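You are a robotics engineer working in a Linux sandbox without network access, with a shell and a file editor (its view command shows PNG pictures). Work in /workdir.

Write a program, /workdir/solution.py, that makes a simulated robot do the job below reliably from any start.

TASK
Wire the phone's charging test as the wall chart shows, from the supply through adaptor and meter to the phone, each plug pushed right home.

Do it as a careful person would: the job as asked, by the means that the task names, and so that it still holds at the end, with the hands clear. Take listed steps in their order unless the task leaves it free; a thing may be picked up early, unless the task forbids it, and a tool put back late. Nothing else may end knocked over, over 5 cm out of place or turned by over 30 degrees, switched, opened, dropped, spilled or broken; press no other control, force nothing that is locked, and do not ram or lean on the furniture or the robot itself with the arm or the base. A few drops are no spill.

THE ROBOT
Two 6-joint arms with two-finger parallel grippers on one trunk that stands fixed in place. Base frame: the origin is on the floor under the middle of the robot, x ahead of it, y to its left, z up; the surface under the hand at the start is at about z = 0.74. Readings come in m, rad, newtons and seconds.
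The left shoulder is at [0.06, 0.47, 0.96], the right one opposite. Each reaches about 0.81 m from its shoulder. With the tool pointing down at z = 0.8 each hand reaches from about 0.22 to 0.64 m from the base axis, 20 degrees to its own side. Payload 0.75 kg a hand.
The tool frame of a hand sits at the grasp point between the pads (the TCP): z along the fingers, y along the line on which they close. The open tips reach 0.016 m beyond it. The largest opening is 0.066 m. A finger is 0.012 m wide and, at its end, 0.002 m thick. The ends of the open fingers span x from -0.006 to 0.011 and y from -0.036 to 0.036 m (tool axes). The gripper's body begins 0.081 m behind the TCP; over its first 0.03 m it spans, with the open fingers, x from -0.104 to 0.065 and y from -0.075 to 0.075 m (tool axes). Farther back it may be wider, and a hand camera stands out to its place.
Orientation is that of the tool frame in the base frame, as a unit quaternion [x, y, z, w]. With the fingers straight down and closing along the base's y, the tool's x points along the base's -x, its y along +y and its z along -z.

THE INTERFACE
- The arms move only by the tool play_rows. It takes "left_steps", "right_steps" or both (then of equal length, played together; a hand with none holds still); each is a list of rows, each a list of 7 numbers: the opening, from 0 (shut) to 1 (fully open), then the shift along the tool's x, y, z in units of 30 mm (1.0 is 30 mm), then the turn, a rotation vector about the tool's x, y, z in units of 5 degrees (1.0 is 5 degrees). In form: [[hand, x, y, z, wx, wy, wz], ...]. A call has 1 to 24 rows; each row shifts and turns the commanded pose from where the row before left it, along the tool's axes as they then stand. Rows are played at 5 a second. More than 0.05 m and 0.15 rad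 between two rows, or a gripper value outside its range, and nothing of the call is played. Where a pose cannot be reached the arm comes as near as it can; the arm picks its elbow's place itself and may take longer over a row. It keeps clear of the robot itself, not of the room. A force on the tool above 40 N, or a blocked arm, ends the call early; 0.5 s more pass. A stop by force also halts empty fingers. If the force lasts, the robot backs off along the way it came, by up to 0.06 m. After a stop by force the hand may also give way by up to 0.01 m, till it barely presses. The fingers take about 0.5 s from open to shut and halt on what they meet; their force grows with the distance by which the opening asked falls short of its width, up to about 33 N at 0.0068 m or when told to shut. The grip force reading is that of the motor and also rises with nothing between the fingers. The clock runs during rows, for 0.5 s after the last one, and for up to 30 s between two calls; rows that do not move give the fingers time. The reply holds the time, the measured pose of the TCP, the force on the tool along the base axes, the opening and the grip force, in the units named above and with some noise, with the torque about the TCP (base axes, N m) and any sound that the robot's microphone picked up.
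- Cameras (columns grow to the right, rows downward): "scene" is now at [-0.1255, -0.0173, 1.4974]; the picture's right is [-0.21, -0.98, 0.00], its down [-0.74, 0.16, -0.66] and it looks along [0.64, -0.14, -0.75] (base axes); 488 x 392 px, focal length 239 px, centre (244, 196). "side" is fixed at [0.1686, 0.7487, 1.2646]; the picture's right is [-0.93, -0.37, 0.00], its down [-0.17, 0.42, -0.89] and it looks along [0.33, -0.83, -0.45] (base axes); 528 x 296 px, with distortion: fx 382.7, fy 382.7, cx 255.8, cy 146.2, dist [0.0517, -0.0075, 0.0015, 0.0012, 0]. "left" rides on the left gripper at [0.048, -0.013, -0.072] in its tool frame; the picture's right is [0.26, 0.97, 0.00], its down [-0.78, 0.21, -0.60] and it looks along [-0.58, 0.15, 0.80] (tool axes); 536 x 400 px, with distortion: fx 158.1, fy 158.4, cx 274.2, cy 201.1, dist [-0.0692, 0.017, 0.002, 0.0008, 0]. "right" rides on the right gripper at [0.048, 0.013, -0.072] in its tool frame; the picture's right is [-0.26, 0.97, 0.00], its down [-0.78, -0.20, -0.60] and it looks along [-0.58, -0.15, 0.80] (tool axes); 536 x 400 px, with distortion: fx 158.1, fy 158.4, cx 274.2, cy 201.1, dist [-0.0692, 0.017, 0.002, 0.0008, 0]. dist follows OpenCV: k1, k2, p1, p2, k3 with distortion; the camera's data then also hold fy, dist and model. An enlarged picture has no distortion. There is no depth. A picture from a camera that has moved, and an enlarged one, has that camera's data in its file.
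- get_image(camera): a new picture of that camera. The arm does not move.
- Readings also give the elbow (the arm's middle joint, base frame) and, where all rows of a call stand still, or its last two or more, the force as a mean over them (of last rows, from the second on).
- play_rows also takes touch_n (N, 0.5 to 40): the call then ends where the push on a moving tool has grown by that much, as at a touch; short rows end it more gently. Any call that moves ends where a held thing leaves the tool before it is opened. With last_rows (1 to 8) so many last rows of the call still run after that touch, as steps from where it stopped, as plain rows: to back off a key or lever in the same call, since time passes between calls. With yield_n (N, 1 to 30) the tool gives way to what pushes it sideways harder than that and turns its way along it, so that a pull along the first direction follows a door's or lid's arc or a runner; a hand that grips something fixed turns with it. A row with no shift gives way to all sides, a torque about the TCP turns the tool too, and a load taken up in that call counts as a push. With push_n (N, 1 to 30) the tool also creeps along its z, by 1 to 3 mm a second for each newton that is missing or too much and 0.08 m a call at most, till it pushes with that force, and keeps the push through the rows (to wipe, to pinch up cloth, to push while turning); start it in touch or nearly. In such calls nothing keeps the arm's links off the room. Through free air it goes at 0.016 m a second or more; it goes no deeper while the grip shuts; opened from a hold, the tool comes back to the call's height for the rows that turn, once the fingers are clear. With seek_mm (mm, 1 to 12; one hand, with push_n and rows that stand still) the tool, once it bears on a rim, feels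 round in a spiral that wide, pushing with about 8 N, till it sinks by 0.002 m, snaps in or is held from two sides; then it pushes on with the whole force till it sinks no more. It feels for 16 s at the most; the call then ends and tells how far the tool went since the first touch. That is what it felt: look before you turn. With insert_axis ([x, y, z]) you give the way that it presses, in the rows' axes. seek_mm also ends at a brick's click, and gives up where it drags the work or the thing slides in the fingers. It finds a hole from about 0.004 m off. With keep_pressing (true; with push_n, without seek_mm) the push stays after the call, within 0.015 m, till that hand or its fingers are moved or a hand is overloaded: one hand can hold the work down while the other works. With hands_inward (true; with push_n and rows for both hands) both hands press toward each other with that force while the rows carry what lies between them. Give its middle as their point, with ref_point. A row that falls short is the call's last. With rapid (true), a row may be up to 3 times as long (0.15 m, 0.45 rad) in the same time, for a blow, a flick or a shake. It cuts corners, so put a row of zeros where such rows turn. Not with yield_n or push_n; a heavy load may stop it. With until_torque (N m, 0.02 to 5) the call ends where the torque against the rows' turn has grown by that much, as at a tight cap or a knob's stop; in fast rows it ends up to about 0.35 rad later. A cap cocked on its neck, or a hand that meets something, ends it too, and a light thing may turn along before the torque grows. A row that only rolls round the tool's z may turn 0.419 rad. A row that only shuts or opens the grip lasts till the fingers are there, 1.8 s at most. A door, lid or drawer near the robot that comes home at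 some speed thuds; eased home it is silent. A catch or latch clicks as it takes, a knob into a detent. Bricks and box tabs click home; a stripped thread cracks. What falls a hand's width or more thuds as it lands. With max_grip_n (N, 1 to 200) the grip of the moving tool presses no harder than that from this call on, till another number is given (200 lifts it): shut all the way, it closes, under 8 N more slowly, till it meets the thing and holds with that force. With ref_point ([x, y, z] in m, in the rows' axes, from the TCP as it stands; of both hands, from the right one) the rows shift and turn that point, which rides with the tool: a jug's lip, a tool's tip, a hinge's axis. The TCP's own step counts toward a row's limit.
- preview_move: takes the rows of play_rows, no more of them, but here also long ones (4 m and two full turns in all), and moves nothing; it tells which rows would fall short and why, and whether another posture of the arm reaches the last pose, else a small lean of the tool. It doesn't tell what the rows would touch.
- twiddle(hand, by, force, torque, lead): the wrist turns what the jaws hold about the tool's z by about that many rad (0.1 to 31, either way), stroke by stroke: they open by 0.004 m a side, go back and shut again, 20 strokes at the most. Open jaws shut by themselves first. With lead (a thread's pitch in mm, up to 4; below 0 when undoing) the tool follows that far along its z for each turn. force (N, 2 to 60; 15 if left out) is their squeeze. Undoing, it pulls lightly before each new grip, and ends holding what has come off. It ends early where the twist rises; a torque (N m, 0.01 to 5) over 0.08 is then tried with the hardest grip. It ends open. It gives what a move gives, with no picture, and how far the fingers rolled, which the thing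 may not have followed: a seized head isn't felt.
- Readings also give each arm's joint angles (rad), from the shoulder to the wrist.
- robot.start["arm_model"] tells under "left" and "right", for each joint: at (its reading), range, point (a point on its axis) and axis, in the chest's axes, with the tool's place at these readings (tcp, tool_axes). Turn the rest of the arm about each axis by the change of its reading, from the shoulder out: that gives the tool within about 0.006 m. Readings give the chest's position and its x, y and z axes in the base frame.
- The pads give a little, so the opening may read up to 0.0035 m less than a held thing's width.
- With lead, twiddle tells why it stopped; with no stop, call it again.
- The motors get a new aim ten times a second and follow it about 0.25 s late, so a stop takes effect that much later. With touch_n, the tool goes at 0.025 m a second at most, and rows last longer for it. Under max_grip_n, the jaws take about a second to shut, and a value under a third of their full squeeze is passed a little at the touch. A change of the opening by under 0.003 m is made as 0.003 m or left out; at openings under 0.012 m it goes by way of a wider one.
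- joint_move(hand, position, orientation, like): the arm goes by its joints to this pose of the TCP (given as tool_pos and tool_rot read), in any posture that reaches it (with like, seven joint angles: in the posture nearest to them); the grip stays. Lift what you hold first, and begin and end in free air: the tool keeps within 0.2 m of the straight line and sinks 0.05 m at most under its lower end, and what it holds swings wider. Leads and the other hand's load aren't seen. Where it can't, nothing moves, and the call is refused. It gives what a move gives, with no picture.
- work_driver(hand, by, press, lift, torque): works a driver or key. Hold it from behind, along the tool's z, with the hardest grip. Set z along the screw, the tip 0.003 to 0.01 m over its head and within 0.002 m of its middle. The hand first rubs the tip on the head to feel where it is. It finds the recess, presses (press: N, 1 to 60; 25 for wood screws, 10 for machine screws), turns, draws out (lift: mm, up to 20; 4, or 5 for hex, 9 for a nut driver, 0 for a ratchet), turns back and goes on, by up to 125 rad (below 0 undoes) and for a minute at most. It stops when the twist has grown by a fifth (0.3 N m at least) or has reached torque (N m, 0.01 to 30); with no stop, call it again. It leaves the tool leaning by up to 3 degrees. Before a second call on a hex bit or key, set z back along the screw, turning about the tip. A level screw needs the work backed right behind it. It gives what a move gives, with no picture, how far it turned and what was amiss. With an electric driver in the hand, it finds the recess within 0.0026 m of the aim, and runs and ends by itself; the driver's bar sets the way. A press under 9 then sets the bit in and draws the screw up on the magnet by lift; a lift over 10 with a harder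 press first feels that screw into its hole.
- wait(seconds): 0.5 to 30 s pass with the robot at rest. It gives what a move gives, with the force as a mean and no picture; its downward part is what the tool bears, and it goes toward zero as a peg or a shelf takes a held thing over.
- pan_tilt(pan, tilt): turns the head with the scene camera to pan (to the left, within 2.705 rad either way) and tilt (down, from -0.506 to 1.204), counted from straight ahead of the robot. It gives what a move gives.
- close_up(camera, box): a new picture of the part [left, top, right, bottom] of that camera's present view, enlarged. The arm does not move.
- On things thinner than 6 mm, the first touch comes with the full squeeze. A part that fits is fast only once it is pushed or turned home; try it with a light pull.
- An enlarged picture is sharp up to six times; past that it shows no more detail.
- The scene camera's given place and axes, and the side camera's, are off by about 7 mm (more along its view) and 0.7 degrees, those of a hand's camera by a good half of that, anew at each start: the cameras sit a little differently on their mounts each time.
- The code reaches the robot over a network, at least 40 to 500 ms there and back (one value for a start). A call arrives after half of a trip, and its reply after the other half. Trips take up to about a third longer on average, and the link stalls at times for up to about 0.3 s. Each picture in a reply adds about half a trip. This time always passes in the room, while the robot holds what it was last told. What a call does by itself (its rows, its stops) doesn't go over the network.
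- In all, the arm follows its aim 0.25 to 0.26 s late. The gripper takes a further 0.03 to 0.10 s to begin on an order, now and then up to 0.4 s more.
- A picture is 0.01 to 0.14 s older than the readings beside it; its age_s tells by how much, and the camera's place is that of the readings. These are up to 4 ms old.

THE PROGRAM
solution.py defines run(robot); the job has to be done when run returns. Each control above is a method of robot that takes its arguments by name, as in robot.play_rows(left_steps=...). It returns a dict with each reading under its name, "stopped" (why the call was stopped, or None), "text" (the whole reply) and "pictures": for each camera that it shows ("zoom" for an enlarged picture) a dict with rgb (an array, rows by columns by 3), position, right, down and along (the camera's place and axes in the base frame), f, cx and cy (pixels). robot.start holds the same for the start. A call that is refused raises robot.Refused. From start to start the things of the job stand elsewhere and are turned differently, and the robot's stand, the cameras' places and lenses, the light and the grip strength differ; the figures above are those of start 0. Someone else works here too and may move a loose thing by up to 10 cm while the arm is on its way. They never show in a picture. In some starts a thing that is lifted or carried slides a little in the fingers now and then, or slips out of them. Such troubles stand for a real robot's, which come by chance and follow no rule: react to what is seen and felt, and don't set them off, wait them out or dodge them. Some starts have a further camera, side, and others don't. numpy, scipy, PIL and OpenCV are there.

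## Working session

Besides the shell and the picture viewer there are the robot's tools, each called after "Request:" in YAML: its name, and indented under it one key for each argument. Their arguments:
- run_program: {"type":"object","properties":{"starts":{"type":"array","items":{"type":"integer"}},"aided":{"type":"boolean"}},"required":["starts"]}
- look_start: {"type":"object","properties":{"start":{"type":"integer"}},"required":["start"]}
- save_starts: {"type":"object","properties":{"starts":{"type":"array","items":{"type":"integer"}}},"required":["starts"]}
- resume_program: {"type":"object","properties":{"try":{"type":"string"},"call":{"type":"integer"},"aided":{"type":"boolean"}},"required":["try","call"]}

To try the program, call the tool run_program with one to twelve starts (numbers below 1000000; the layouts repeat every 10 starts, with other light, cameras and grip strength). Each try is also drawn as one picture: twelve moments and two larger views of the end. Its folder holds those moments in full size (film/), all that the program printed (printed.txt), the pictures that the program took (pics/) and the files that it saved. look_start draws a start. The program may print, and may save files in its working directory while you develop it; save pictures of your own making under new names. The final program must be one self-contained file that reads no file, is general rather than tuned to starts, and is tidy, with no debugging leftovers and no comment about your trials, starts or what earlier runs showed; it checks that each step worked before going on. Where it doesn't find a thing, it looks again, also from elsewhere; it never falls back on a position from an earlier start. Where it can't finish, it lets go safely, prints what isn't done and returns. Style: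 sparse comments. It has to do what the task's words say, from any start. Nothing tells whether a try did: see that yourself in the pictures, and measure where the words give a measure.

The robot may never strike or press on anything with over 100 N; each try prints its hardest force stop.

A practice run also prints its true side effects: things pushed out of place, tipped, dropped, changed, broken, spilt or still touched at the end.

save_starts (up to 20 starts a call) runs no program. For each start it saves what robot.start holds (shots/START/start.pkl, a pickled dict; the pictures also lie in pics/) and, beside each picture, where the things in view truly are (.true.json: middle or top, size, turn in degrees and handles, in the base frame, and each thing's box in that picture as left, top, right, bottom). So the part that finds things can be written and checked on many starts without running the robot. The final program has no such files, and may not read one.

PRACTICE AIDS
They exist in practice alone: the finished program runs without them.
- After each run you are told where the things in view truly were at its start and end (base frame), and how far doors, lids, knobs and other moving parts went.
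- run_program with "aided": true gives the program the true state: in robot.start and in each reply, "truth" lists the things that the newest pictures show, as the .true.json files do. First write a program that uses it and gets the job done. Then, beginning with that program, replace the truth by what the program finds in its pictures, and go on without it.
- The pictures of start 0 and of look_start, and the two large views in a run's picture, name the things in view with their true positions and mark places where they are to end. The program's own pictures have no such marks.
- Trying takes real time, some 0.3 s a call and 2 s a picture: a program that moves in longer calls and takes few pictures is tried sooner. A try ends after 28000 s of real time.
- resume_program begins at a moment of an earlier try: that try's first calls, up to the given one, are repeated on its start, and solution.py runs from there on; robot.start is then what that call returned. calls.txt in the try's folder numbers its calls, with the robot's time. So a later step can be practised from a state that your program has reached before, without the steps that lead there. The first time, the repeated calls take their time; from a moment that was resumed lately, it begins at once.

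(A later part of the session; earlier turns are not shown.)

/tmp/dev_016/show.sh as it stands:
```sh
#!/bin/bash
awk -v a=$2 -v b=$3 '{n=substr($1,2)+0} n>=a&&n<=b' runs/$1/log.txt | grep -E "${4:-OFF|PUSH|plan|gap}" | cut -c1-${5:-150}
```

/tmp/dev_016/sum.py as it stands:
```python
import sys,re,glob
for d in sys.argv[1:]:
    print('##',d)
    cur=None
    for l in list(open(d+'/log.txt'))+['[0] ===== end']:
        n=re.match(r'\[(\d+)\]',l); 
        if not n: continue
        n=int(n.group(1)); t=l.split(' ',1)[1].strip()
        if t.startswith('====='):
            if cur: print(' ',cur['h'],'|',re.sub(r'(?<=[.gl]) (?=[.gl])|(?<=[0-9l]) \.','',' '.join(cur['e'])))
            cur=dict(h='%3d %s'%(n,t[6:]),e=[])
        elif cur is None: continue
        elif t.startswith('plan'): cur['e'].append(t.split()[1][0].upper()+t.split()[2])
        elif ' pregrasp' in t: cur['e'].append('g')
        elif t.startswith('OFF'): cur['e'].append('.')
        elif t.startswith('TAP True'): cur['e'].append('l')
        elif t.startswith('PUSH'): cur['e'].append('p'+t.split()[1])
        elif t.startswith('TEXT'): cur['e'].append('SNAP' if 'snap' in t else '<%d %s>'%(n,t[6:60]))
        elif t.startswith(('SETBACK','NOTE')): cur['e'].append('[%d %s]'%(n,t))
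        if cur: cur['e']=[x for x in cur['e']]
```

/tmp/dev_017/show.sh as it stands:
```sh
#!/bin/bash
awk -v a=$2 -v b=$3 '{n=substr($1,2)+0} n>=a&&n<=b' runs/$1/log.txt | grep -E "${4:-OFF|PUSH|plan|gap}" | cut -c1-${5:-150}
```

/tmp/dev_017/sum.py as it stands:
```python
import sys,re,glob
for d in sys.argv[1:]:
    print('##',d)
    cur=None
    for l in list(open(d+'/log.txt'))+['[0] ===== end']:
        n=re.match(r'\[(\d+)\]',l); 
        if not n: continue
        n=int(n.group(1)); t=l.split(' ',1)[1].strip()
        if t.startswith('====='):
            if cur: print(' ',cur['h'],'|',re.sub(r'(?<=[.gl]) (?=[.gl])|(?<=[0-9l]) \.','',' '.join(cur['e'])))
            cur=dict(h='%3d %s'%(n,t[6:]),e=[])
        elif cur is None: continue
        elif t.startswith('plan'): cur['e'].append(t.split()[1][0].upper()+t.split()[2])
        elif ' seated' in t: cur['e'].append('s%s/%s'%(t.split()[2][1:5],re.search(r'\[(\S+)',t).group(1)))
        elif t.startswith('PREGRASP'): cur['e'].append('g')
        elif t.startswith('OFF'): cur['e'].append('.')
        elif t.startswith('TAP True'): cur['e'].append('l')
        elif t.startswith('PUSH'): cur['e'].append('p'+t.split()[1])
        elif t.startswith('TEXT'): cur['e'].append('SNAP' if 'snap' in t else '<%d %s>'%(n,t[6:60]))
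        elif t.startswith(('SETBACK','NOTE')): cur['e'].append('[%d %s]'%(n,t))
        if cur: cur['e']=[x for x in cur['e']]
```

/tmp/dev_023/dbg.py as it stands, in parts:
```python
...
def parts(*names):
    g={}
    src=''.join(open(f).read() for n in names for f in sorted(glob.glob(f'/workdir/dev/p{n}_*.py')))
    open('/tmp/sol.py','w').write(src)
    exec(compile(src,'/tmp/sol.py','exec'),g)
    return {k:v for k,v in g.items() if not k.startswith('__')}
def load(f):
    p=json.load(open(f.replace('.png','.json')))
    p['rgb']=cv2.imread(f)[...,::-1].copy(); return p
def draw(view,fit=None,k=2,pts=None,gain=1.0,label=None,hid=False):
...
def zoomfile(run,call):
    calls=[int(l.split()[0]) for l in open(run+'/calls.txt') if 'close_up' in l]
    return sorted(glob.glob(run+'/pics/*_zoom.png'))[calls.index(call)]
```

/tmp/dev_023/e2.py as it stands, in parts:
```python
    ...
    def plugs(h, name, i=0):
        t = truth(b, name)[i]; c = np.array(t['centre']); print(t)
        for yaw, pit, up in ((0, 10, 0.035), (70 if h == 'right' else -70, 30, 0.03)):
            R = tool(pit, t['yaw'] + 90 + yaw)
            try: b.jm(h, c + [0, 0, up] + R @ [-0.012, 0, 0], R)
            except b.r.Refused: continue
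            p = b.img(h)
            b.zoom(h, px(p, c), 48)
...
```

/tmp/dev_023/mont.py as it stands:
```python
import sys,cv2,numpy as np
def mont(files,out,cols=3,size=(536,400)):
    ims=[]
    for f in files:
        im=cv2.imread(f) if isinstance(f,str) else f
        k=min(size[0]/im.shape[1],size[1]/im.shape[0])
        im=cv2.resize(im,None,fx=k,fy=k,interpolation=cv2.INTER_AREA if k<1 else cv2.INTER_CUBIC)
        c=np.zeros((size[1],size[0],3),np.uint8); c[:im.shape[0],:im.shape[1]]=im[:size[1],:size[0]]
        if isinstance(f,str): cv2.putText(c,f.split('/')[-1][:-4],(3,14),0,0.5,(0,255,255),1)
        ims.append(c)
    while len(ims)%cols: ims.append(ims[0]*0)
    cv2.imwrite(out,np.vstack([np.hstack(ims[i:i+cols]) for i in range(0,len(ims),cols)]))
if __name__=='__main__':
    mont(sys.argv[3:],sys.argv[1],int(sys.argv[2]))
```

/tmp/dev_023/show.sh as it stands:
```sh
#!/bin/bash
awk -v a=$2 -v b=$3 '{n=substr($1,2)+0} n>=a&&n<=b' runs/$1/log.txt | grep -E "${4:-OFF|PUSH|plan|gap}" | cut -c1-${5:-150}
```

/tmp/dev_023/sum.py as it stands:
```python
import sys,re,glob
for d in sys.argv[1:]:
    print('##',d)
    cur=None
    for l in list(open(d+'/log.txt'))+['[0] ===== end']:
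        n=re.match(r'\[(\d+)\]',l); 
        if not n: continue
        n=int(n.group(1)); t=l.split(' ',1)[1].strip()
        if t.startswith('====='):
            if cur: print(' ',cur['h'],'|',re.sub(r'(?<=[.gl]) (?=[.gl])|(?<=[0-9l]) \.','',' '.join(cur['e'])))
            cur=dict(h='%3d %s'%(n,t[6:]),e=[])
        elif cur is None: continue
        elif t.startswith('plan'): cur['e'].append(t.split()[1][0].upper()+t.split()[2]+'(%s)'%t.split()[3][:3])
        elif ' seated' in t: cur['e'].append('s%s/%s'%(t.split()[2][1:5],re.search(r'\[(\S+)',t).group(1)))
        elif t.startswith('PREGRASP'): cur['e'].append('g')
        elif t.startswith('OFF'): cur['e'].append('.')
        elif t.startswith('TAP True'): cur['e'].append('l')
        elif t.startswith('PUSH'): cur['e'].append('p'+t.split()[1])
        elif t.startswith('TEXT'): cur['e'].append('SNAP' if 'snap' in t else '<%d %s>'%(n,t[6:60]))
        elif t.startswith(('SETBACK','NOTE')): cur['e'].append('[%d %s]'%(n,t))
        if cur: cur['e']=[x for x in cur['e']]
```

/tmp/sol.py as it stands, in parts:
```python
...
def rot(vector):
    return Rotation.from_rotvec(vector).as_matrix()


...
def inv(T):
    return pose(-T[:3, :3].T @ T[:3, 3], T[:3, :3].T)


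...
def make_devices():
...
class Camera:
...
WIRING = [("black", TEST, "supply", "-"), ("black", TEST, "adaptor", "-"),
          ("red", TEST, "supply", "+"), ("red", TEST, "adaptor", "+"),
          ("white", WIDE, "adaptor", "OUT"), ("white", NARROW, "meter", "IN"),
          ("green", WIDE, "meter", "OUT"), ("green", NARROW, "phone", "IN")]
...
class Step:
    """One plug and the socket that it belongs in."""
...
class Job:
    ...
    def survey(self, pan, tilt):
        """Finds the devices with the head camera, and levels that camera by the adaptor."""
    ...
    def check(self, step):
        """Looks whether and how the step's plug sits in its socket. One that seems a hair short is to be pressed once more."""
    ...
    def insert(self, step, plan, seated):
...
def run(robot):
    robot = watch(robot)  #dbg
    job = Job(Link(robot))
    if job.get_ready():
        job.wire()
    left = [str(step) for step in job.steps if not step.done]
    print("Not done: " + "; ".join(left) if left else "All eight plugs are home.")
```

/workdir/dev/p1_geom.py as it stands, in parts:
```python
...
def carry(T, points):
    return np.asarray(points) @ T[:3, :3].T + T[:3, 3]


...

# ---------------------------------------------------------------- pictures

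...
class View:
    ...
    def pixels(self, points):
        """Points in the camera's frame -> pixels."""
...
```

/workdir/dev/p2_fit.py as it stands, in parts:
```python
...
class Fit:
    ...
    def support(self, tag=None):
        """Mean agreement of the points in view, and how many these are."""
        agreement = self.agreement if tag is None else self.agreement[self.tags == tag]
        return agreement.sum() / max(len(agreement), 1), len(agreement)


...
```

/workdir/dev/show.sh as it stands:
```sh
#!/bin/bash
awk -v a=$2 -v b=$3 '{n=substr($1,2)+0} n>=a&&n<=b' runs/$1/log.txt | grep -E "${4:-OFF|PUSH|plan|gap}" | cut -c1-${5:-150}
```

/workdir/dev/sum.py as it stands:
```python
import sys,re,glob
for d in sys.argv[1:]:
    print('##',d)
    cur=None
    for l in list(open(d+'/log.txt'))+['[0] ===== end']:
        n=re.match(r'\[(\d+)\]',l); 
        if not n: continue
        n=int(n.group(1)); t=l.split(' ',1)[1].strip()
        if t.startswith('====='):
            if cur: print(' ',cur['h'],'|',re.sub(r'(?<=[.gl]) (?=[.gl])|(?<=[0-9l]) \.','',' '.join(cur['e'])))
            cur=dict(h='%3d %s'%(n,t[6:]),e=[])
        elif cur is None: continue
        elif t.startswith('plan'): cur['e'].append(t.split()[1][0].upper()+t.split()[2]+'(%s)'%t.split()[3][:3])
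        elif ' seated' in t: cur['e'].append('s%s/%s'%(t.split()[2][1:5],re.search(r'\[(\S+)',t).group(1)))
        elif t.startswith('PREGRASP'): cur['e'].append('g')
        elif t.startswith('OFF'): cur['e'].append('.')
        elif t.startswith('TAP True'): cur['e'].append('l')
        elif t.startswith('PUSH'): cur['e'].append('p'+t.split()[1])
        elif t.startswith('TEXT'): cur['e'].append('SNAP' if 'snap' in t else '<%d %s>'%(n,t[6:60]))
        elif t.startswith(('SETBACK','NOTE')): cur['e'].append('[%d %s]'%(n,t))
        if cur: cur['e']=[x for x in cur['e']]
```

```bash
cd /workdir; cat dev/t25.py; cat /tmp/x3.py; python3 dev/sum.py runs/023* | cut -c1-260
```

```text
"""Replays see_held over recorded attempts; prints the pin's lateral miss while it is known to be in the socket."""
import sys,re,types; sys.path.insert(0,'/workdir/dev')
from dbg import *
G=parts(1,2,3,4,5,6,7); globals().update(G); G=rot.__globals__; G['sketch']=lambda *a:G.__setitem__('LAST',a); G['note']=lambda *a:0
from multiprocessing import Pool
KIND=dict(test=TEST,wide=WIDE,narrow=NARROW); DEV={d.name:d for d in make_devices()}
def attempts(run):
    out=[]
    for l in pickle.load(open(run+'/looks.pkl','rb')):
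        if not out or l['n']-out[-1][-1]['n']>8: out.append([])
        out[-1].append(l)
    return out
def one(a):
    run,att=a; l=att[0]; pitch=None
    for t in open(run+'/log.txt'):
        n=int(t[1:t.index(']')])
        if n>=l['n']: break
        m=re.search(r'plan \w+ (\d+)/',t)
        if m: pitch=int(m.group(1))
        if ' held ' in t: first=n
    h=Hand.__new__(Hand); h.plug=KIND[l['kind']]; h.colour=l['colour']; h.gap=l['gap']; h.seen=h.held=h.meant=Hold(0,pitch).held
    h.forward=lambda q:(np.eye(4),0); h.q=0
    h.camera=types.SimpleNamespace(mount=l['mount'],zoom=lambda *a:View(load(zoomfile(run,first))))
    rows=[]; ims=[]; t0=time.process_time()
    for k,l in enumerate([None]+att[:16]):
        try:
            if l is not None: h.gap=l['gap']
            h.see_held(None if l is None else View(load(zoomfile(run,l['n']))))
        except Setback as e: print(run[-7:],first,k,e)
        _,v,fit=G['LAST'][:3]
        if SHOW:
            u=v.pixels(carry(fit.pose,-0.014*X)).astype(int); im=draw(v,fit,2,gain=1.4)[max(0,2*u[1]-220):2*u[1]+160,max(0,2*u[0]-140):2*u[0]+140].copy()
            cv2.putText(im,'%s %d %.2f'%(run[-7:],first if l is None else l['n'],fit.support()[0]),(3,14),0,0.5,(0,255,255),1); ims.append(im)
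        if l is None: continue
        sock=l['place']@pose(DEV[l['device']].sockets[l['label']])
        off=[step_of(inv(sock)@l['pose']@H@pose(h.plug.pin*X))/([MM]*3+[DEG]*3) for H in (h.held,l['held'])]
        rows.append(np.r_[off[0],off[1],fit.support()[0],fit.support('front')[0]])
    return run[-11:],first,att[0],np.array(rows),ims,time.process_time()-t0
SHOW=False
if __name__=='__main__':
    np.set_printoptions(precision=1,suppress=True,linewidth=220)
    args=sys.argv[1:]
    if ':' in args[0]:
        SHOW=True; ims=[]
        for a in args:
            run,n,ks=a.split(':'); run='runs/'+run; att=min(attempts(run),key=lambda at:abs(at[0]['n']-int(n))); r=one((run,att)); print(r[3][:,[0,1,2,4,5,12,13]]*[1,1,1,1,1,10,10]); ims+=[r[4][int(k)] for k in ks.split(',')]
        mont(ims,'/tmp/m.png',6,(280,380)); sys.exit()
    jobs=[(r,a) for r in sorted(sum([glob.glob(x) for x in args],[])) for a in attempts(r) if not ('start16' in r and a[0]['side']=='left')]
    with Pool(2) as p: R=p.map(one,jobs,1)
    pickle.dump(R,open('/tmp/t25.pkl','wb'))
    S={}
    for run,first,l,rows,_,dt in R:
        k=np.flatnonzero((rows[:,6]>(6.3 if l['kind']=='test' else 3))&(np.arange(len(rows))>1))
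        if len(k):
            e=rows[k[0]]; S.setdefault((l['kind'],l['side']),[]).append(np.r_[e[[1,2,7,8]],rows[k[-1]][[1,2,7,8]]])
            if max(np.abs(e[[1,2,7,8]]))>1.5: print(run,first,l['colour'],l['kind'],l['device'],'new',e[1:3],'old',e[7:9],'support',10*e[12:])
    np.set_printoptions(precision=2)
    for k,v in sorted(S.items()): print(k,len(v),'mean',np.mean(v,0),'sd',np.std(v,0))
    print('cpu per look %.2f'%(sum(r[5] for r in R)/sum(len(r[3])+1 for r in R)))


def run(robot):
    import pickle
    robot = watch(robot)
    robot.start = pickle.load(open('/workdir/shots/16/start.pkl', 'rb'))
    job = Job(Link(robot))
    job.get_ready()
    for s in job.steps[:5]:
        s.done = True
    for k, forces in ((4, (-2, -4, 0, 6, 12, 16)), (3, (-2, -4, -6, -8, -10, -13, -16, -20)), (2, (4, 8, 12, 16))):
        step = job.steps[k]
        step.done = False
        seated = job.seated(step)
        print(step, 'before', (inv(step.socket) @ seated)[:3, 3] / MM)
        holds = [Hold(abs(pitch - 40) / 40, pitch) for pitch in range(25, 55, 5)]
        plan = job.best_plan(step.plug, [(0, seated, step.socket)], holds, 0.012)
        hand = plan.hand
        hand.grasp(step.colour, step.plug, plan.lying, plan.hold, plan.first)
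        hand.see_held()
        hand.step, hand.place = step, hand.pose @ hand.held @ pose(2 * MM * X) @ inv(step.mouth)
        off = hand.look(4, 1.5)
        print('held', off[:3] / MM, off[3:] / DEG, hand.force)
        axis = hand.socket[:3, 0]
        way = np.sign(np.linalg.solve(hand.forward(hand.q)[1], np.r_[axis, 0, 0, 0]))
        for n in forces:
            hand.ease_to(hand.pressing(hand.tool_for(off[0]), n * axis, hand.held[:3, 3], way * np.sign(n)))
            off = hand.look()
            print(n, off[:3] / MM, off[3:] / DEG, hand.force, job.robot.snapped, job.robot.popped)
            if job.robot.popped:
                job.robot.popped = False
                break
        hand.relax()
        off = hand.look()
        print('relaxed', off[:3] / MM, off[3:] / DEG, hand.force)
        hand.let_go()
        seated = job.seated(step)
        print(step, 'after', None if seated is None else (inv(step.socket) @ seated)[:3, 3] / MM)
        step.done = True
## runs/023_start23
   16 black test supply - | L30/-15(0.7) gg....l. p8 p11 p14 p17 p20 SNAP . p13 s0.83/0.371
   59 black test adaptor - | L40/0(0.5) gg....l. p8 p11 p14 SNAP . p13 s0.78/-0.037
  100 red test supply + | L40/0(0.3) gg....l. p8 p11 p14 p17 p20 SNAP . p13 s0.83/1.32
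  144 red test adaptor + | L40/0(0.5) gg....l. p8 p11 p14 SNAP . p13 s0.82/1.31
  184 white wide adaptor OUT | L40/0(2.0) g [200 SETBACK the fingers have not closed on the wide plug] s0.36/-2.15
  201 white wide adaptor OUT | Lshift-red-cord(1.4) g s0.37/-2.10
  224 white wide adaptor OUT | L45/0(2.1) g....l.l.l.l. p8 p11 p14 p17 p13 <268 stopped in row 5 (left hand): the force on the tool pa> s0.90/0.321
  273 white narrow meter IN | R30/15(1.3) gg....l. p8l. p8 p11 p14 SNAP . p13 s0.88/0.086
  318 green wide meter OUT | R40/0(0.3) g....l. p8 p11 p14 SNAP . p13 s0.92/-0.315
  356 green narrow phone IN | R40/0(0.1) gg....l. p8 p11 SNAP . p13 s0.83/0.96
  394 check | s0.84/0.601 s0.80/0.798 s0.80/0.97 s0.73/1.24 s0.85/0.275 s0.89/0.056 s0.92/-0.183 s0.83/0.95
## runs/023_start24
   16 black test supply - | L45/0(0.3) gg....l. p8 p11 p14 p17 p20 p23 <54 stopped in row 3 (left hand): the force on the tool pa> . <57 stopped in row 3 (left hand): the force on the tool pa> <58 stopped in row 9 (left hand): the held thingleft the > [62 SETB
   63 black test supply - | L30/0(0.2) gggg. p8..l.l. p8 p11 p14 p17 p20 p23 p26l. p8 p11 p14 p17 p20 p23l. p8 p11 p14 p17 p20 p13 s0.64/2.35
  141 black test adaptor - | L40/0(0.4) g....l. p8 p11 p14 SNAP . p13 s0.76/0.332
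  179 red test supply + | L40/15(0.3) g....l. p8 p11 p14 p17 SNAP . p13 s0.86/1.33
  219 red test adaptor + | L40/0(0.5) gg....l. p8 p11 p14 SNAP . p13 s0.82/1.51
  259 white wide adaptor OUT | L40/0(1.0) g....l.l. p8l. p8 p11 p14 p17 p13 s0.93/0.265
  306 white narrow meter IN | R40/0(0.6) g....l. p8l. p8 p11 p14 <341 stopped in row 3 (right hand): the force on the tool p> . [351 SETBACK the plug has shifted too far in the fingers] s0.62/-0.519
  352 white narrow meter IN | R35/0(0.5) g....l. p8l. p8 p11 p14 SNAP . p13 s0.88/-0.059
  395 green wide meter OUT | R40/0(0.3) g....l. p8 p11 SNAP . p13 s0.91/-0.168
  431 green narrow phone IN | R40/0(0.2) g....l. p8 p11 p14 SNAP . p13 s0.83/0.98
  468 check | s0.61/2.17 s0.79/0.93 s0.82/1.09 s0.84/1.54 s0.94/0.286 s0.89/-0.091 s0.92/-0.178 s0.82/0.97
## runs/023_start25
   16 black test supply - | L40/0(0.3) g....l. p8 p11 p14 SNAP . p13 s0.84/1.37
   54 black test adaptor - | L40/0(0.7) gg....l. p8 p11 p14 p17 SNAP . p13 s0.78/1.34
   98 red test supply + | L40/0(0.3) g....l. p8 p11 p14 p17 p20 p23 p26l.l. p8l. p8l. p8l. p8 p11 p14 p17 p20 p23 p26 p29 SNAP <175 heard: pop)> l.l. p8l.l. p8 p11 p14 p17 p20 SNAP . p13 s0.81/1.43
  202 check | s0.86/1.17 s0.81/1.22 s0.78/1.36
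  205 red test adaptor + | L35/0(0.9) g....l. p8 p11 p14 p17 SNAP . p13 s0.81/1.40
  245 white wide adaptor OUT | R50/0(2.6) g....l. p8 [281 SETBACK out of the right hand's reach] s0.44/-2.25
  282 white wide adaptor OUT | L35/-15(1.3) g....l. p8 p11 p14 SNAP . p13 s0.93/0.372
  320 white narrow meter IN | R40/0(0.4) g....l. p8 p11l. p8 p11 p14 p17 SNAP . p13 s0.84/-0.091
  367 green wide meter OUT | R40/30(0.7) g....l. p8 p11 p14 SNAP . p13 s0.92/0.046
  405 green narrow phone IN | R40/0(0.4) gg....l. p8 p11 SNAP . p13 s0.81/1.45
  443 check | s0.85/1.21 s0.79/1.23 s0.78/1.27 s0.80/1.54 s0.92/0.312 s0.83/-0.053 s0.93/0.089 s0.80/1.24
## runs/023_start26
   16 black test supply - | L40/0(0.3) gg....l. p8 p11 p14 p17 p13 s0.83/0.458
   58 black test adaptor - | L40/0(0.2) gg....l. p8 p11 p14 SNAP . p13 s0.81/0.366
   98 red test supply + | L40/0(0.3) g....l. p8 p11 p14 p17 SNAP . p13 <136 stopped in row 4 (left hand): the force on the tool pa> <138 stopped in row 4 (left hand): the force on the tool pa> <140 stopped in row 4 (left hand): the force on the tool pa> s0.45/
  141 red test supply + | L40/0(0.3) <144 stopped (left hand): the force on the tool passed its > <146 stopped in row 4 (left hand): the force on the tool pa> <148 stopped in row 4 (left hand): the force on the tool pa> <150 stopped in row 3 (left hand): the f
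  151 red test supply + | L45/0(2.2) <154 heard: pop, thud)> g...... <179 stopped in row 12 (left hand): the force on the tool p> [189 SETBACK the left hand met something] s0.81/-0.097
  190 check | s0.67/1.68 s0.37/1.17 s0.82/-0.179
  193 black test adaptor - | L30/0(1.8) g....l. p8 p11 p14 SNAP . p13 s0.82/0.745
  232 red test adaptor + | L40/0(0.2) gg....l. p8 p11 p14 SNAP . p13 s0.78/0.206
  272 white wide adaptor OUT | L40/0(0.5) g....l. p8 p11 p14 SNAP . p13 s0.92/-0.325
  310 white narrow meter IN | R40/0(0.5) g....l. p8 p11 p14 p17 SNAP . p13 s0.89/-0.239
  350 green wide meter OUT | R40/0(0.2) g....l.l. p8 p11 p14 SNAP . p13 s0.93/0.143
  390 green narrow phone IN | R40/0(0.2) g....l. p8 p11 p14 SNAP . p13 s0.82/1.06
  428 check | s0.68/1.92 s0.82/0.753 s0.79/0.049 s0.78/0.364 s0.92/-0.219 s0.89/-0.247 s0.94/0.180 s0.82/1.06
## runs/023_start27
   16 black test supply - | L45/0(0.4) g....l. p8 p11 p14 SNAP . p13 s0.83/1.05
   53 black test adaptor - | L40/0(0.5) gg....l. p8 p11 p14 p17 SNAP . p13 s0.80/2.01
   96 red test supply + | L50/0(0.6) g....l. p8 p11 p14 p17 p20 SNAP . p13 s0.78/0.87
  138 red test adaptor + | L40/0(0.3) gg....l. p8 p11 p14 SNAP . p13 s0.81/2.04
  178 white wide adaptor OUT | L40/0(0.2) g....l. p8 p11 p14 SNAP . p13 s0.92/0.773
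  216 white narrow meter IN | L45/0(1.4) gg....l. p8 p11 p14 SNAP . p13 s0.80/0.293
  256 green wide meter OUT | R40/0(0.8) gg....l. p8 p11 p14 SNAP . p13 s0.90/-0.088
  296 green narrow phone IN | R40/0(0.2) gg....l. p8 p11 p14 SNAP . p13 s0.85/1.53
  336 check | s0.81/1.03 s0.79/1.82 s0.79/0.93 s0.79/1.93 s0.91/0.83 s0.80/0.135 s0.92/-0.357 s0.83/1.63
## runs/023_start28
   16 black test supply - | L40/0(0.2) gg....l. p8 p11 p14 SNAP . p13 s0.82/1.36
   56 black test adaptor - | L40/15(1.2) g....l. p8 p11 p14 SNAP . p13 s0.86/1.65
   94 red test supply + | L40/-15(1.1) g....l. p8 p11 p14 p17 SNAP . p13 s0.83/1.45
  134 red test adaptor + | R40/0(0.8) g....l. p8 p11 p14 p17 SNAP . p13 s0.86/1.70
  174 white wide adaptor OUT | R35/15(1.2) g....l. p8l. p8 p11 p14 SNAP . p13 s0.92/0.719
  217 white narrow meter IN | R40/0(0.4) g....l. p8 p11 p14 p17 p20l. p8 p11 SNAP . p13 s0.84/-0.033
  266 green wide meter OUT | R40/0(0.6) g....l. p8 p11 p14 SNAP . p13 s0.86/-0.281
  304 green narrow phone IN | R50/0(0.4) g....l. p8 p11 SNAP . p13 s0.78/0.223
  338 check | s0.81/1.17 s0.86/1.61 s0.81/1.35 s0.84/1.63 s0.92/0.674 s0.85/-0.160 s0.85/-0.376 s0.77/0.259
```

```bash
cd /workdir; ls runs/023_start24 | grep -v '\.jpg$'; head -20 runs/023_start24/calls.txt | cut -c1-150; cat runs/023_start24/printed.txt; dev/show.sh 023_start24 40 141 'OFF|PUSH|plan|gap|TEXT|SETB|TAP' 170
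```

```text
calls.txt
film
film.png
log.txt
looks.pkl
moves.pkl
pics
printed.txt
solution.py
1 2.2 s joint_move
2 4.7 s joint_move
3 5.8 s pan_tilt
4 5.9 s get_image
5 6.2 s close_up
6 7.0 s close_up
7 7.2 s close_up
8 7.6 s close_up
9 9.9 s joint_move
10 11.6 s play_rows
11 11.7 s close_up
12 14.2 s joint_move
13 16.4 s joint_move
14 18.1 s play_rows
15 18.1 s close_up
16 20.9 s joint_move
17 21.1 s close_up
18 21.2 s close_up
19 25.9 s joint_move
20 31.4 s play_rows
black test plug into supply -: the left hand met something
white narrow plug into meter IN: the plug has shifted too far in the fingers
All eight plugs are home.
[40] TAP False [0.200 0.200]
[41] OFF [-3.32 -0.77 1.27] [-0.490 -0.596 -0.200] [-7.0 3.3 3.9]
[42] TAP True [0.200 0.200]
[43] OFF [3.00 2.42 0.46] [0.13 0.09 2.61] [-9.6 2.1 0.7]
[43] PUSH 8
[45] OFF [7.3 2.1 0.3] [0.023 -0.374 0.648] [-11.1 1.6 2.1]
[45] PUSH 11
[47] OFF [10.9 2.2 0.1] [0.266 0.013 0.329] [-17.1 3.0 3.1]
[47] PUSH 14
[49] OFF [11.6 2.2 0.0] [0.019 0.013 0.387] [-29.2 5.7 8.1]
[49] PUSH 17
[51] OFF [12.0 2.1 0.0] [0.323 0.202 0.316] [-31.4 6.9 7.5]
[51] PUSH 20
[53] OFF [12.8 2.1 0.1] [0.256 -0.184 0.489] [-32.6 4.0 9.1]
[53] PUSH 23
[54] TEXT (stopped in row 3 (left hand): the force on the tool passed its limit at 40 N (the readings are from after the stop); the commanded pose is now the measured one
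[55] OFF [13.1 1.9 0.1] [0.14 -0.92 0.51] [-3.30 0.50 3.30]
[57] TEXT (stopped in row 3 (left hand): the force on the tool passed its limit at 40 N (the readings are from after the stop); the commanded pose is now the measured one
[58] TEXT (stopped in row 9 (left hand): the held thing left the tool; the commanded pose is now the measured one)
[62] SETBACK the left hand met something
[65] plan left 30/0 0.273 [0.46 0.46 1.97 -0.85 0.34 1.29] [0.43 0.49 1.92 -0.74 0.34 1.14]
[80] gap 9.9 [1.90 -1.50 -0.10]
[82] OFF [13.9 0.7 -3.1] [2.47 -1.49 -1.23] [1.90 -1.50 -0.10]
[82] PUSH 8
[84] OFF [14.9 0.8 -3.3] [0.68 -1.19 -0.81] [-12.7 0.6 3.9]
[86] TAP False [0.200 0.200]
[87] OFF [-3.00 0.98 0.33] [0.405 -0.517 -0.034] [-7.0 4.6 2.8]
[88] TAP False [0.200 0.200]
[89] OFF [-3.8 1.1 0.2] [0.050 0.051 -0.473] [-6.1 3.6 1.8]
[90] TAP True [0.200 0.200]
[91] OFF [6.0 5.2 -0.1] [-0.113 0.201 0.304] [-7.2 3.9 2.0]
[92] TAP True [0.200 0.200]
[93] OFF [5.6 1.9 0.7] [-0.164 -0.459 0.391] [-8.4 3.4 3.1]
[93] PUSH 8
[95] OFF [5.5 1.8 0.4] [0.262 0.134 0.074] [-21.4 5.7 7.2]
[95] PUSH 11
[97] OFF [5.4 1.6 0.3] [0.407 -0.545 0.208] [-24.7 6.1 9.2]
[97] PUSH 14
[99] OFF [5.4 1.3 0.2] [0.604 -0.299 -0.130] [-29.0 5.7 5.2]
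[99] PUSH 17
[101] OFF [5.4 1.2 0.0] [0.638 -0.026 -0.350] [-32.4 6.8 6.9]
[101] PUSH 20
[103] OFF [5.3 1.1 -0.0] [0.648 0.248 -0.428] [-34.5 4.8 5.9]
[103] PUSH 23
[105] OFF [5.3 1.1 0.1] [0.562 -0.020 -0.312] [-36.4 4.2 7.3]
[105] PUSH 26
[107] OFF [5.3 1.1 -0.0] [0.547 -0.528 -0.081] [-38.2 4.0 6.9]
[109] TAP True [0.200 0.200]
[110] OFF [4.9 1.3 0.3] [-0.173 -0.606 0.058] [-8.8 4.0 2.8]
[110] PUSH 8
[112] OFF [4.9 1.3 -0.0] [0.475 -0.008 -0.021] [-20.8 5.5 7.3]
[112] PUSH 11
[114] OFF [4.7 1.2 -0.4] [0.506 0.201 0.191] [-23.4 4.0 9.4]
[114] PUSH 14
[116] OFF [4.7 1.1 -0.5] [0.464 0.310 0.367] [-26.2 3.8 9.4]
[116] PUSH 17
[118] OFF [4.9 1.1 -0.7] [0.303 0.235 0.589] [-28.7 2.7 7.7]
[118] PUSH 20
[120] OFF [4.8 1.0 -0.6] [0.47 -0.94 0.37] [-30.2 2.3 9.6]
[120] PUSH 23
[122] OFF [4.6 0.9 -0.6] [0.44 -1.41 -0.30] [-38.7 7.0 6.1]
[124] TAP True [0.200 0.200]
[125] OFF [3.6 1.7 -2.0] [0.129 0.073 0.406] [-6.4 2.9 2.0]
[125] PUSH 8
[127] OFF [6.2 0.4 -2.3] [0.318 -0.204 -0.429] [-14.0 3.7 0.8]
[127] PUSH 11
[129] OFF [7.9 0.1 -2.4] [0.218 0.053 -0.476] [-16.4 2.9 -1.6]
[129] PUSH 14
[131] OFF [13.0 -0.1 -2.6] [0.25 0.97 -1.06] [-16.7 2.2 -1.7]
[131] PUSH 17
[133] OFF [14.4 -0.1 -2.6] [0.50 0.23 -0.82] [-23.7 3.3 2.4]
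[133] PUSH 20
[135] OFF [15.6 0.1 -2.6] [0.659 0.018 -0.625] [-29.3 3.3 4.1]
[135] PUSH 13
```

```bash
cd /workdir; cat > dev/t27.py <<'EOF'
"""Replays the head's checks of seated plugs."""
import sys,re,types; sys.path.insert(0,'/workdir/dev')
from dbg import *
G=parts(1,2,3,4,5,6,7); globals().update(G); G=rot.__globals__; G['note']=lambda *a:0
from multiprocessing import Pool
class Fake:
    def __init__(s,run):
        s.run=run; s.n=4
        s.calls=[int(l.split()[0]) for l in open(run+'/calls.txt') if 'close_up' in l]; s.files=sorted(glob.glob(run+'/pics/*_zoom.png'))
        s.wide=load(sorted(glob.glob(run+'/pics/*_scene.png'))[-1]); s.start={'pictures':{'scene':s.wide}}
    def pan_tilt(s,**k): pass
    def get_image(s,**k): return {'pictures':{'scene':s.wide}}
    def close_up(s,**k):
        s.n+=1; return {'pictures':{'zoom':load(s.files[s.calls.index(s.n)])}}
def one(run):
    last=[]; G['sketch']=lambda *a:last.append(a)
    f=Fake(run); job=Job.__new__(Job); job.robot=f; job.scene=Camera(f,'scene')
    job.devices={d.name:d for d in make_devices()}; job.steps=[Step(c,p,job.devices[n],l) for c,p,n,l in WIRING]
    job.survey(0,0.8)
    out=[]; cur=None; snap=False
    lines=open(run+'/log.txt').read().split('\n')
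    for l in lines:
        if '=====' in l:
            w=l.split()[2:]; snap=False
            cur=None if w[0]=='check' else [s for s in job.steps if (s.colour,s.device.name,s.label)==(w[0],w[2],w[3])][0]
        if 'TEXT' in l and 'snap' in l: snap=True
        if ' seated ' in l:
            n=int(l[1:l.index(']')]); step=cur
            if cur is None:
                p=load(f.files[f.calls.index(n)]); v=View(p); v.pose=job.scene.pose
                step=min(job.steps,key=lambda s:np.linalg.norm(v.pixels(carry(inv(v.pose),carry(s.socket,0.01*Z)))-v.size/2))
            f.n=n-1; t0=time.process_time(); job.check(step); a=last[-1]
            u=a[1].pixels(carry(a[2].pose,-0.012*X)).astype(int)
            im=draw(a[1],a[2],3,gain=1.6)[max(0,3*u[1]-150):3*u[1]+150,max(0,3*u[0]-100):3*u[0]+100].copy()
            cv2.putText(im,'%s %d %.2f %.1f'%(run[-11:-8]+run[-2:],n,a[2].support()[0],a[4][0]),(3,14),0,0.5,(0,255,255),1)
            out.append(dict(run=run[5:],n=n,k=job.steps.index(step),kind=step.plug.kind,final=cur is None,snap=snap,support=a[2].support(),painted=a[3],x=a[4],done=step.done,seated=step.seated is not None,old=l.split('seated ')[1][:50],im=im,dt=time.process_time()-t0))
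    return out
if __name__=='__main__':
    runs=sorted(sum([glob.glob(x) for x in sys.argv[1:]],[]))
    with Pool(2) as p: R=sum(p.map(one,runs,1),[])
    pickle.dump(R,open('/tmp/t27.pkl','wb'))
    np.set_printoptions(precision=2,suppress=True)
    for k in range(8):
        v=np.array([[r['x'][0],r['support'][0],r['painted']] for r in R if r['k']==k and r['snap'] and r['seated']])
        print(k,len(v),'mean',v.mean(0),'sd',v.std(0),'min',v.min(0),'max',v.max(0))
    for r in R:
        if not (r['done'] and (r['snap'] or r['final'])) or r['support'][0]<0.72: print(r['run'],r['n'],r['k'],'snap'*r['snap'],'%.2f %d %.2f'%(*r['support'],r['painted']),r['x'],'seated'*r['seated'],'done'*r['done'])
    print('cpu',np.mean([r['dt'] for r in R]))
EOF
time python3 dev/t27.py 'runs/02[013]_*'
```

```text
0 14 mean [1.01 0.83 0.98] sd [0.33 0.02 0.  ] min [0.34 0.78 0.98] max [1.37 0.86 0.99]
1 16 mean [0.61 0.81 0.98] sd [0.84 0.03 0.  ] min [-1.34  0.76  0.97] max [2.01 0.87 0.98]
2 15 mean [1.06 0.82 1.  ] sd [0.63 0.03 0.  ] min [-1.12  0.78  1.  ] max [1.45 0.91 1.  ]
3 15 mean [1.21 0.83 1.  ] sd [0.84 0.03 0.  ] min [-1.35  0.78  1.  ] max [2.04 0.89 1.  ]
4 12 mean [0.03 0.93 0.99] sd [0.76 0.01 0.  ] min [-2.12  0.9   0.99] max [0.77 0.95 0.99]
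5 16 mean [0.01 0.86 0.99] sd [0.21 0.03 0.  ] min [-0.56  0.8   0.99] max [0.29 0.92 0.99]
6 14 mean [-0.05  0.91  0.98] sd [0.24 0.04 0.  ] min [-0.55  0.83  0.97] max [0.36 0.95 0.98]
7 16 mean [1.03 0.82 0.99] sd [0.38 0.02 0.  ] min [0.22 0.78 0.98] max [1.67 0.85 0.99]Traceback (most recent call last):
  File "/workdir/dev/t27.py", line 47, in <module>
    if not (r['done'] and (r['snap'] or r['final'])) or r['support'][0]<0.72: print(r['run'],r['n'],r['k'],'snap'*r['snap'],'%.2f %d %.2f'%(*r['support'],r['painted']),r['x'],'seated'*r['seated'],'done'*r['done'])
                                                                                                                                                                                                    ~~~~~~^~~~~~~~~~
TypeError: can't multiply sequence by non-int of type 'numpy.bool'

real	1m53.638s
user	2m57.744s
sys	0m2.156s
```

```bash
cd /workdir; sed -i "s/'done'\*r\['done'\]/'done'*bool(r['done'])/" dev/t27.py; python3 - <<'EOF'
import pickle,numpy as np,sys
sys.path.insert(0,'dev'); from mont import mont
np.set_printoptions(precision=2,suppress=True)
R=pickle.load(open('/tmp/t27.pkl','rb'))
ims=[]
for r in R:
    if not (r['done'] and (r['snap'] or r['final'])) or r['support'][0]<0.72: 
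        print(r['run'],r['n'],r['k'],'snap'*r['snap'],'%.2f %d %.2f'%(*r['support'],r['painted']),r['x'],'seated'*r['seated'],'done'*bool(r['done']))
        if r['seated'] and r['k']<4: ims.append(r['im'])
ims=ims[:14]+[r['im'] for r in R if r['k']<4 and r['snap']][::9]
mont(ims[:21],'/tmp/m.png',7,(200,300))
EOF
```

```text
020_start14 289 6  0.94 133 0.98 [-0.08 -0.03 -0.3 ] seated done
020_start15 102 1  0.80 129 0.98 [0.79 0.33 0.39] seated done
020_start15 186 3  0.82 129 1.00 [1.18 0.28 0.39] seated done
021_start16 28 0  0.39 128 0.23 [ 2.19  0.13 -0.06]  
021_start16 148 0  0.46 128 0.21 [ 2.1  -0.19 -0.1 ]  
021_start16 228 1 snap 0.83 129 0.97 [-1.34 -0.24  0.01] seated 
021_start16 265 2 snap 0.91 128 1.00 [-1.12  0.11 -0.11] seated 
021_start16 304 3 snap 0.89 129 1.00 [-1.35 -0.19 -0.05] seated 
021_start16 346 4 snap 0.90 134 0.99 [-2.12 -0.46  0.39] seated 
021_start16 484 7  0.64 131 0.00 [ 1.34 -0.38  0.23]  
021_start16 523 1  0.80 129 0.97 [-1.02 -0.11  0.04] seated 
021_start16 524 2  0.92 128 1.00 [-1.26  0.1  -0.02] seated 
021_start16 525 3  0.86 129 1.00 [-1.28 -0.1  -0.03] seated 
021_start16 526 4  0.90 134 0.99 [-1.98 -0.44  0.38] seated 
021_start20 135 0  0.34 129 0.22 [ 1.8  -0.32  0.  ]  
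021_start20 287 0  0.35 129 0.22 [ 1.83 -0.45 -0.03]  
021_start20 427 3  0.37 129 0.13 [ 1.41 -0.12 -0.03]  
021_start20 454 3  0.40 129 0.13 [ 1.4  -0.09 -0.03]  
021_start20 549 4  0.94 134 0.99 [ 0.21 -0.38  0.07] seated done
021_start21 159 3  0.38 130 0.22 [ 2.15 -0.21  0.05]  
021_start21 193 3  0.36 122 0.22 [2.21 0.03 0.03]  
021_start21 216 3  0.35 130 0.22 [ 2.15 -0.21  0.06]  
021_start22 232 4  0.34 133 0.21 [-1.85  0.35 -0.02]  
021_start23 98 1 snap 0.80 129 0.97 [-0.45 -0.12  0.03] seated 
021_start23 206 4  0.35 134 0.35 [-1.95 -0.24 -0.13]  
021_start23 233 4  0.38 134 0.38 [-1.96  0.29 -0.09]  
021_start23 251 4  0.37 134 0.36 [-2.15 -0.21 -0.05]  
021_start23 285 4  0.35 134 0.37 [-2.1  -0.02 -0.03]  
021_start23 306 4  0.35 134 0.35 [-2.02 -0.17 -0.07]  
021_start23 325 4  0.37 134 0.41 [-0.64  0.08 -0.14]  
021_start23 339 4  0.31 134 0.40 [-0.41 -0.02 -0.11]  
021_start23 353 4  0.35 134 0.37 [-2.02  0.46 -0.08]  
021_start23 367 4  0.36 134 0.36 [-2.   -0.08 -0.07]  
021_start23 381 4  0.34 134 0.35 [-2.08 -0.13 -0.05]  
021_start23 395 4  0.34 134 0.37 [-2.13  0.55 -0.04]  
021_start23 490 6  0.92 133 0.98 [ 0.1  -0.17 -0.26] seated done
021_start23 531 3  0.92 129 1.00 [-1.61 -0.22 -0.08] seated 
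023_start23 201 4  0.36 134 0.38 [-2.15  0.07 -0.04]  
023_start23 224 4  0.37 134 0.37 [-2.1   0.76 -0.06]  
023_start23 273 4  0.90 134 0.99 [ 0.32 -0.07 -0.01] seated done
023_start24 63 0  0.60 129 0.97 [-2.37  0.83  0.12] seated 
023_start24 141 0  0.64 128 0.97 [ 2.35  0.44 -0.06] seated done
023_start24 306 4  0.94 134 0.99 [ 0.26 -0.22  0.06] seated done
023_start24 352 5  0.62 131 0.00 [-0.52  0.21 -0.12]  
023_start24 469 0  0.61 128 0.98 [2.17 0.23 0.04] seated done
023_start25 282 4  0.44 134 0.41 [-2.25  0.04 -0.04]  
023_start26 58 0  0.84 128 0.98 [ 0.46 -0.15  0.18] seated done
023_start26 141 2 snap 0.45 128 0.33 [ 1.65 -0.01  0.12]  
023_start26 151 2  0.41 128 0.50 [ 2.09 -0.06 -0.07]  
023_start26 190 2  0.82 128 1.00 [-0.1   0.22  0.17] seated done
023_start26 191 0  0.68 127 0.98 [ 1.68 -0.25  0.22] seated done
023_start26 192 1  0.37 129 0.28 [1.17 0.29 0.11]  
023_start26 429 0  0.69 127 0.98 [ 1.92 -0.17  0.14] seated done
```

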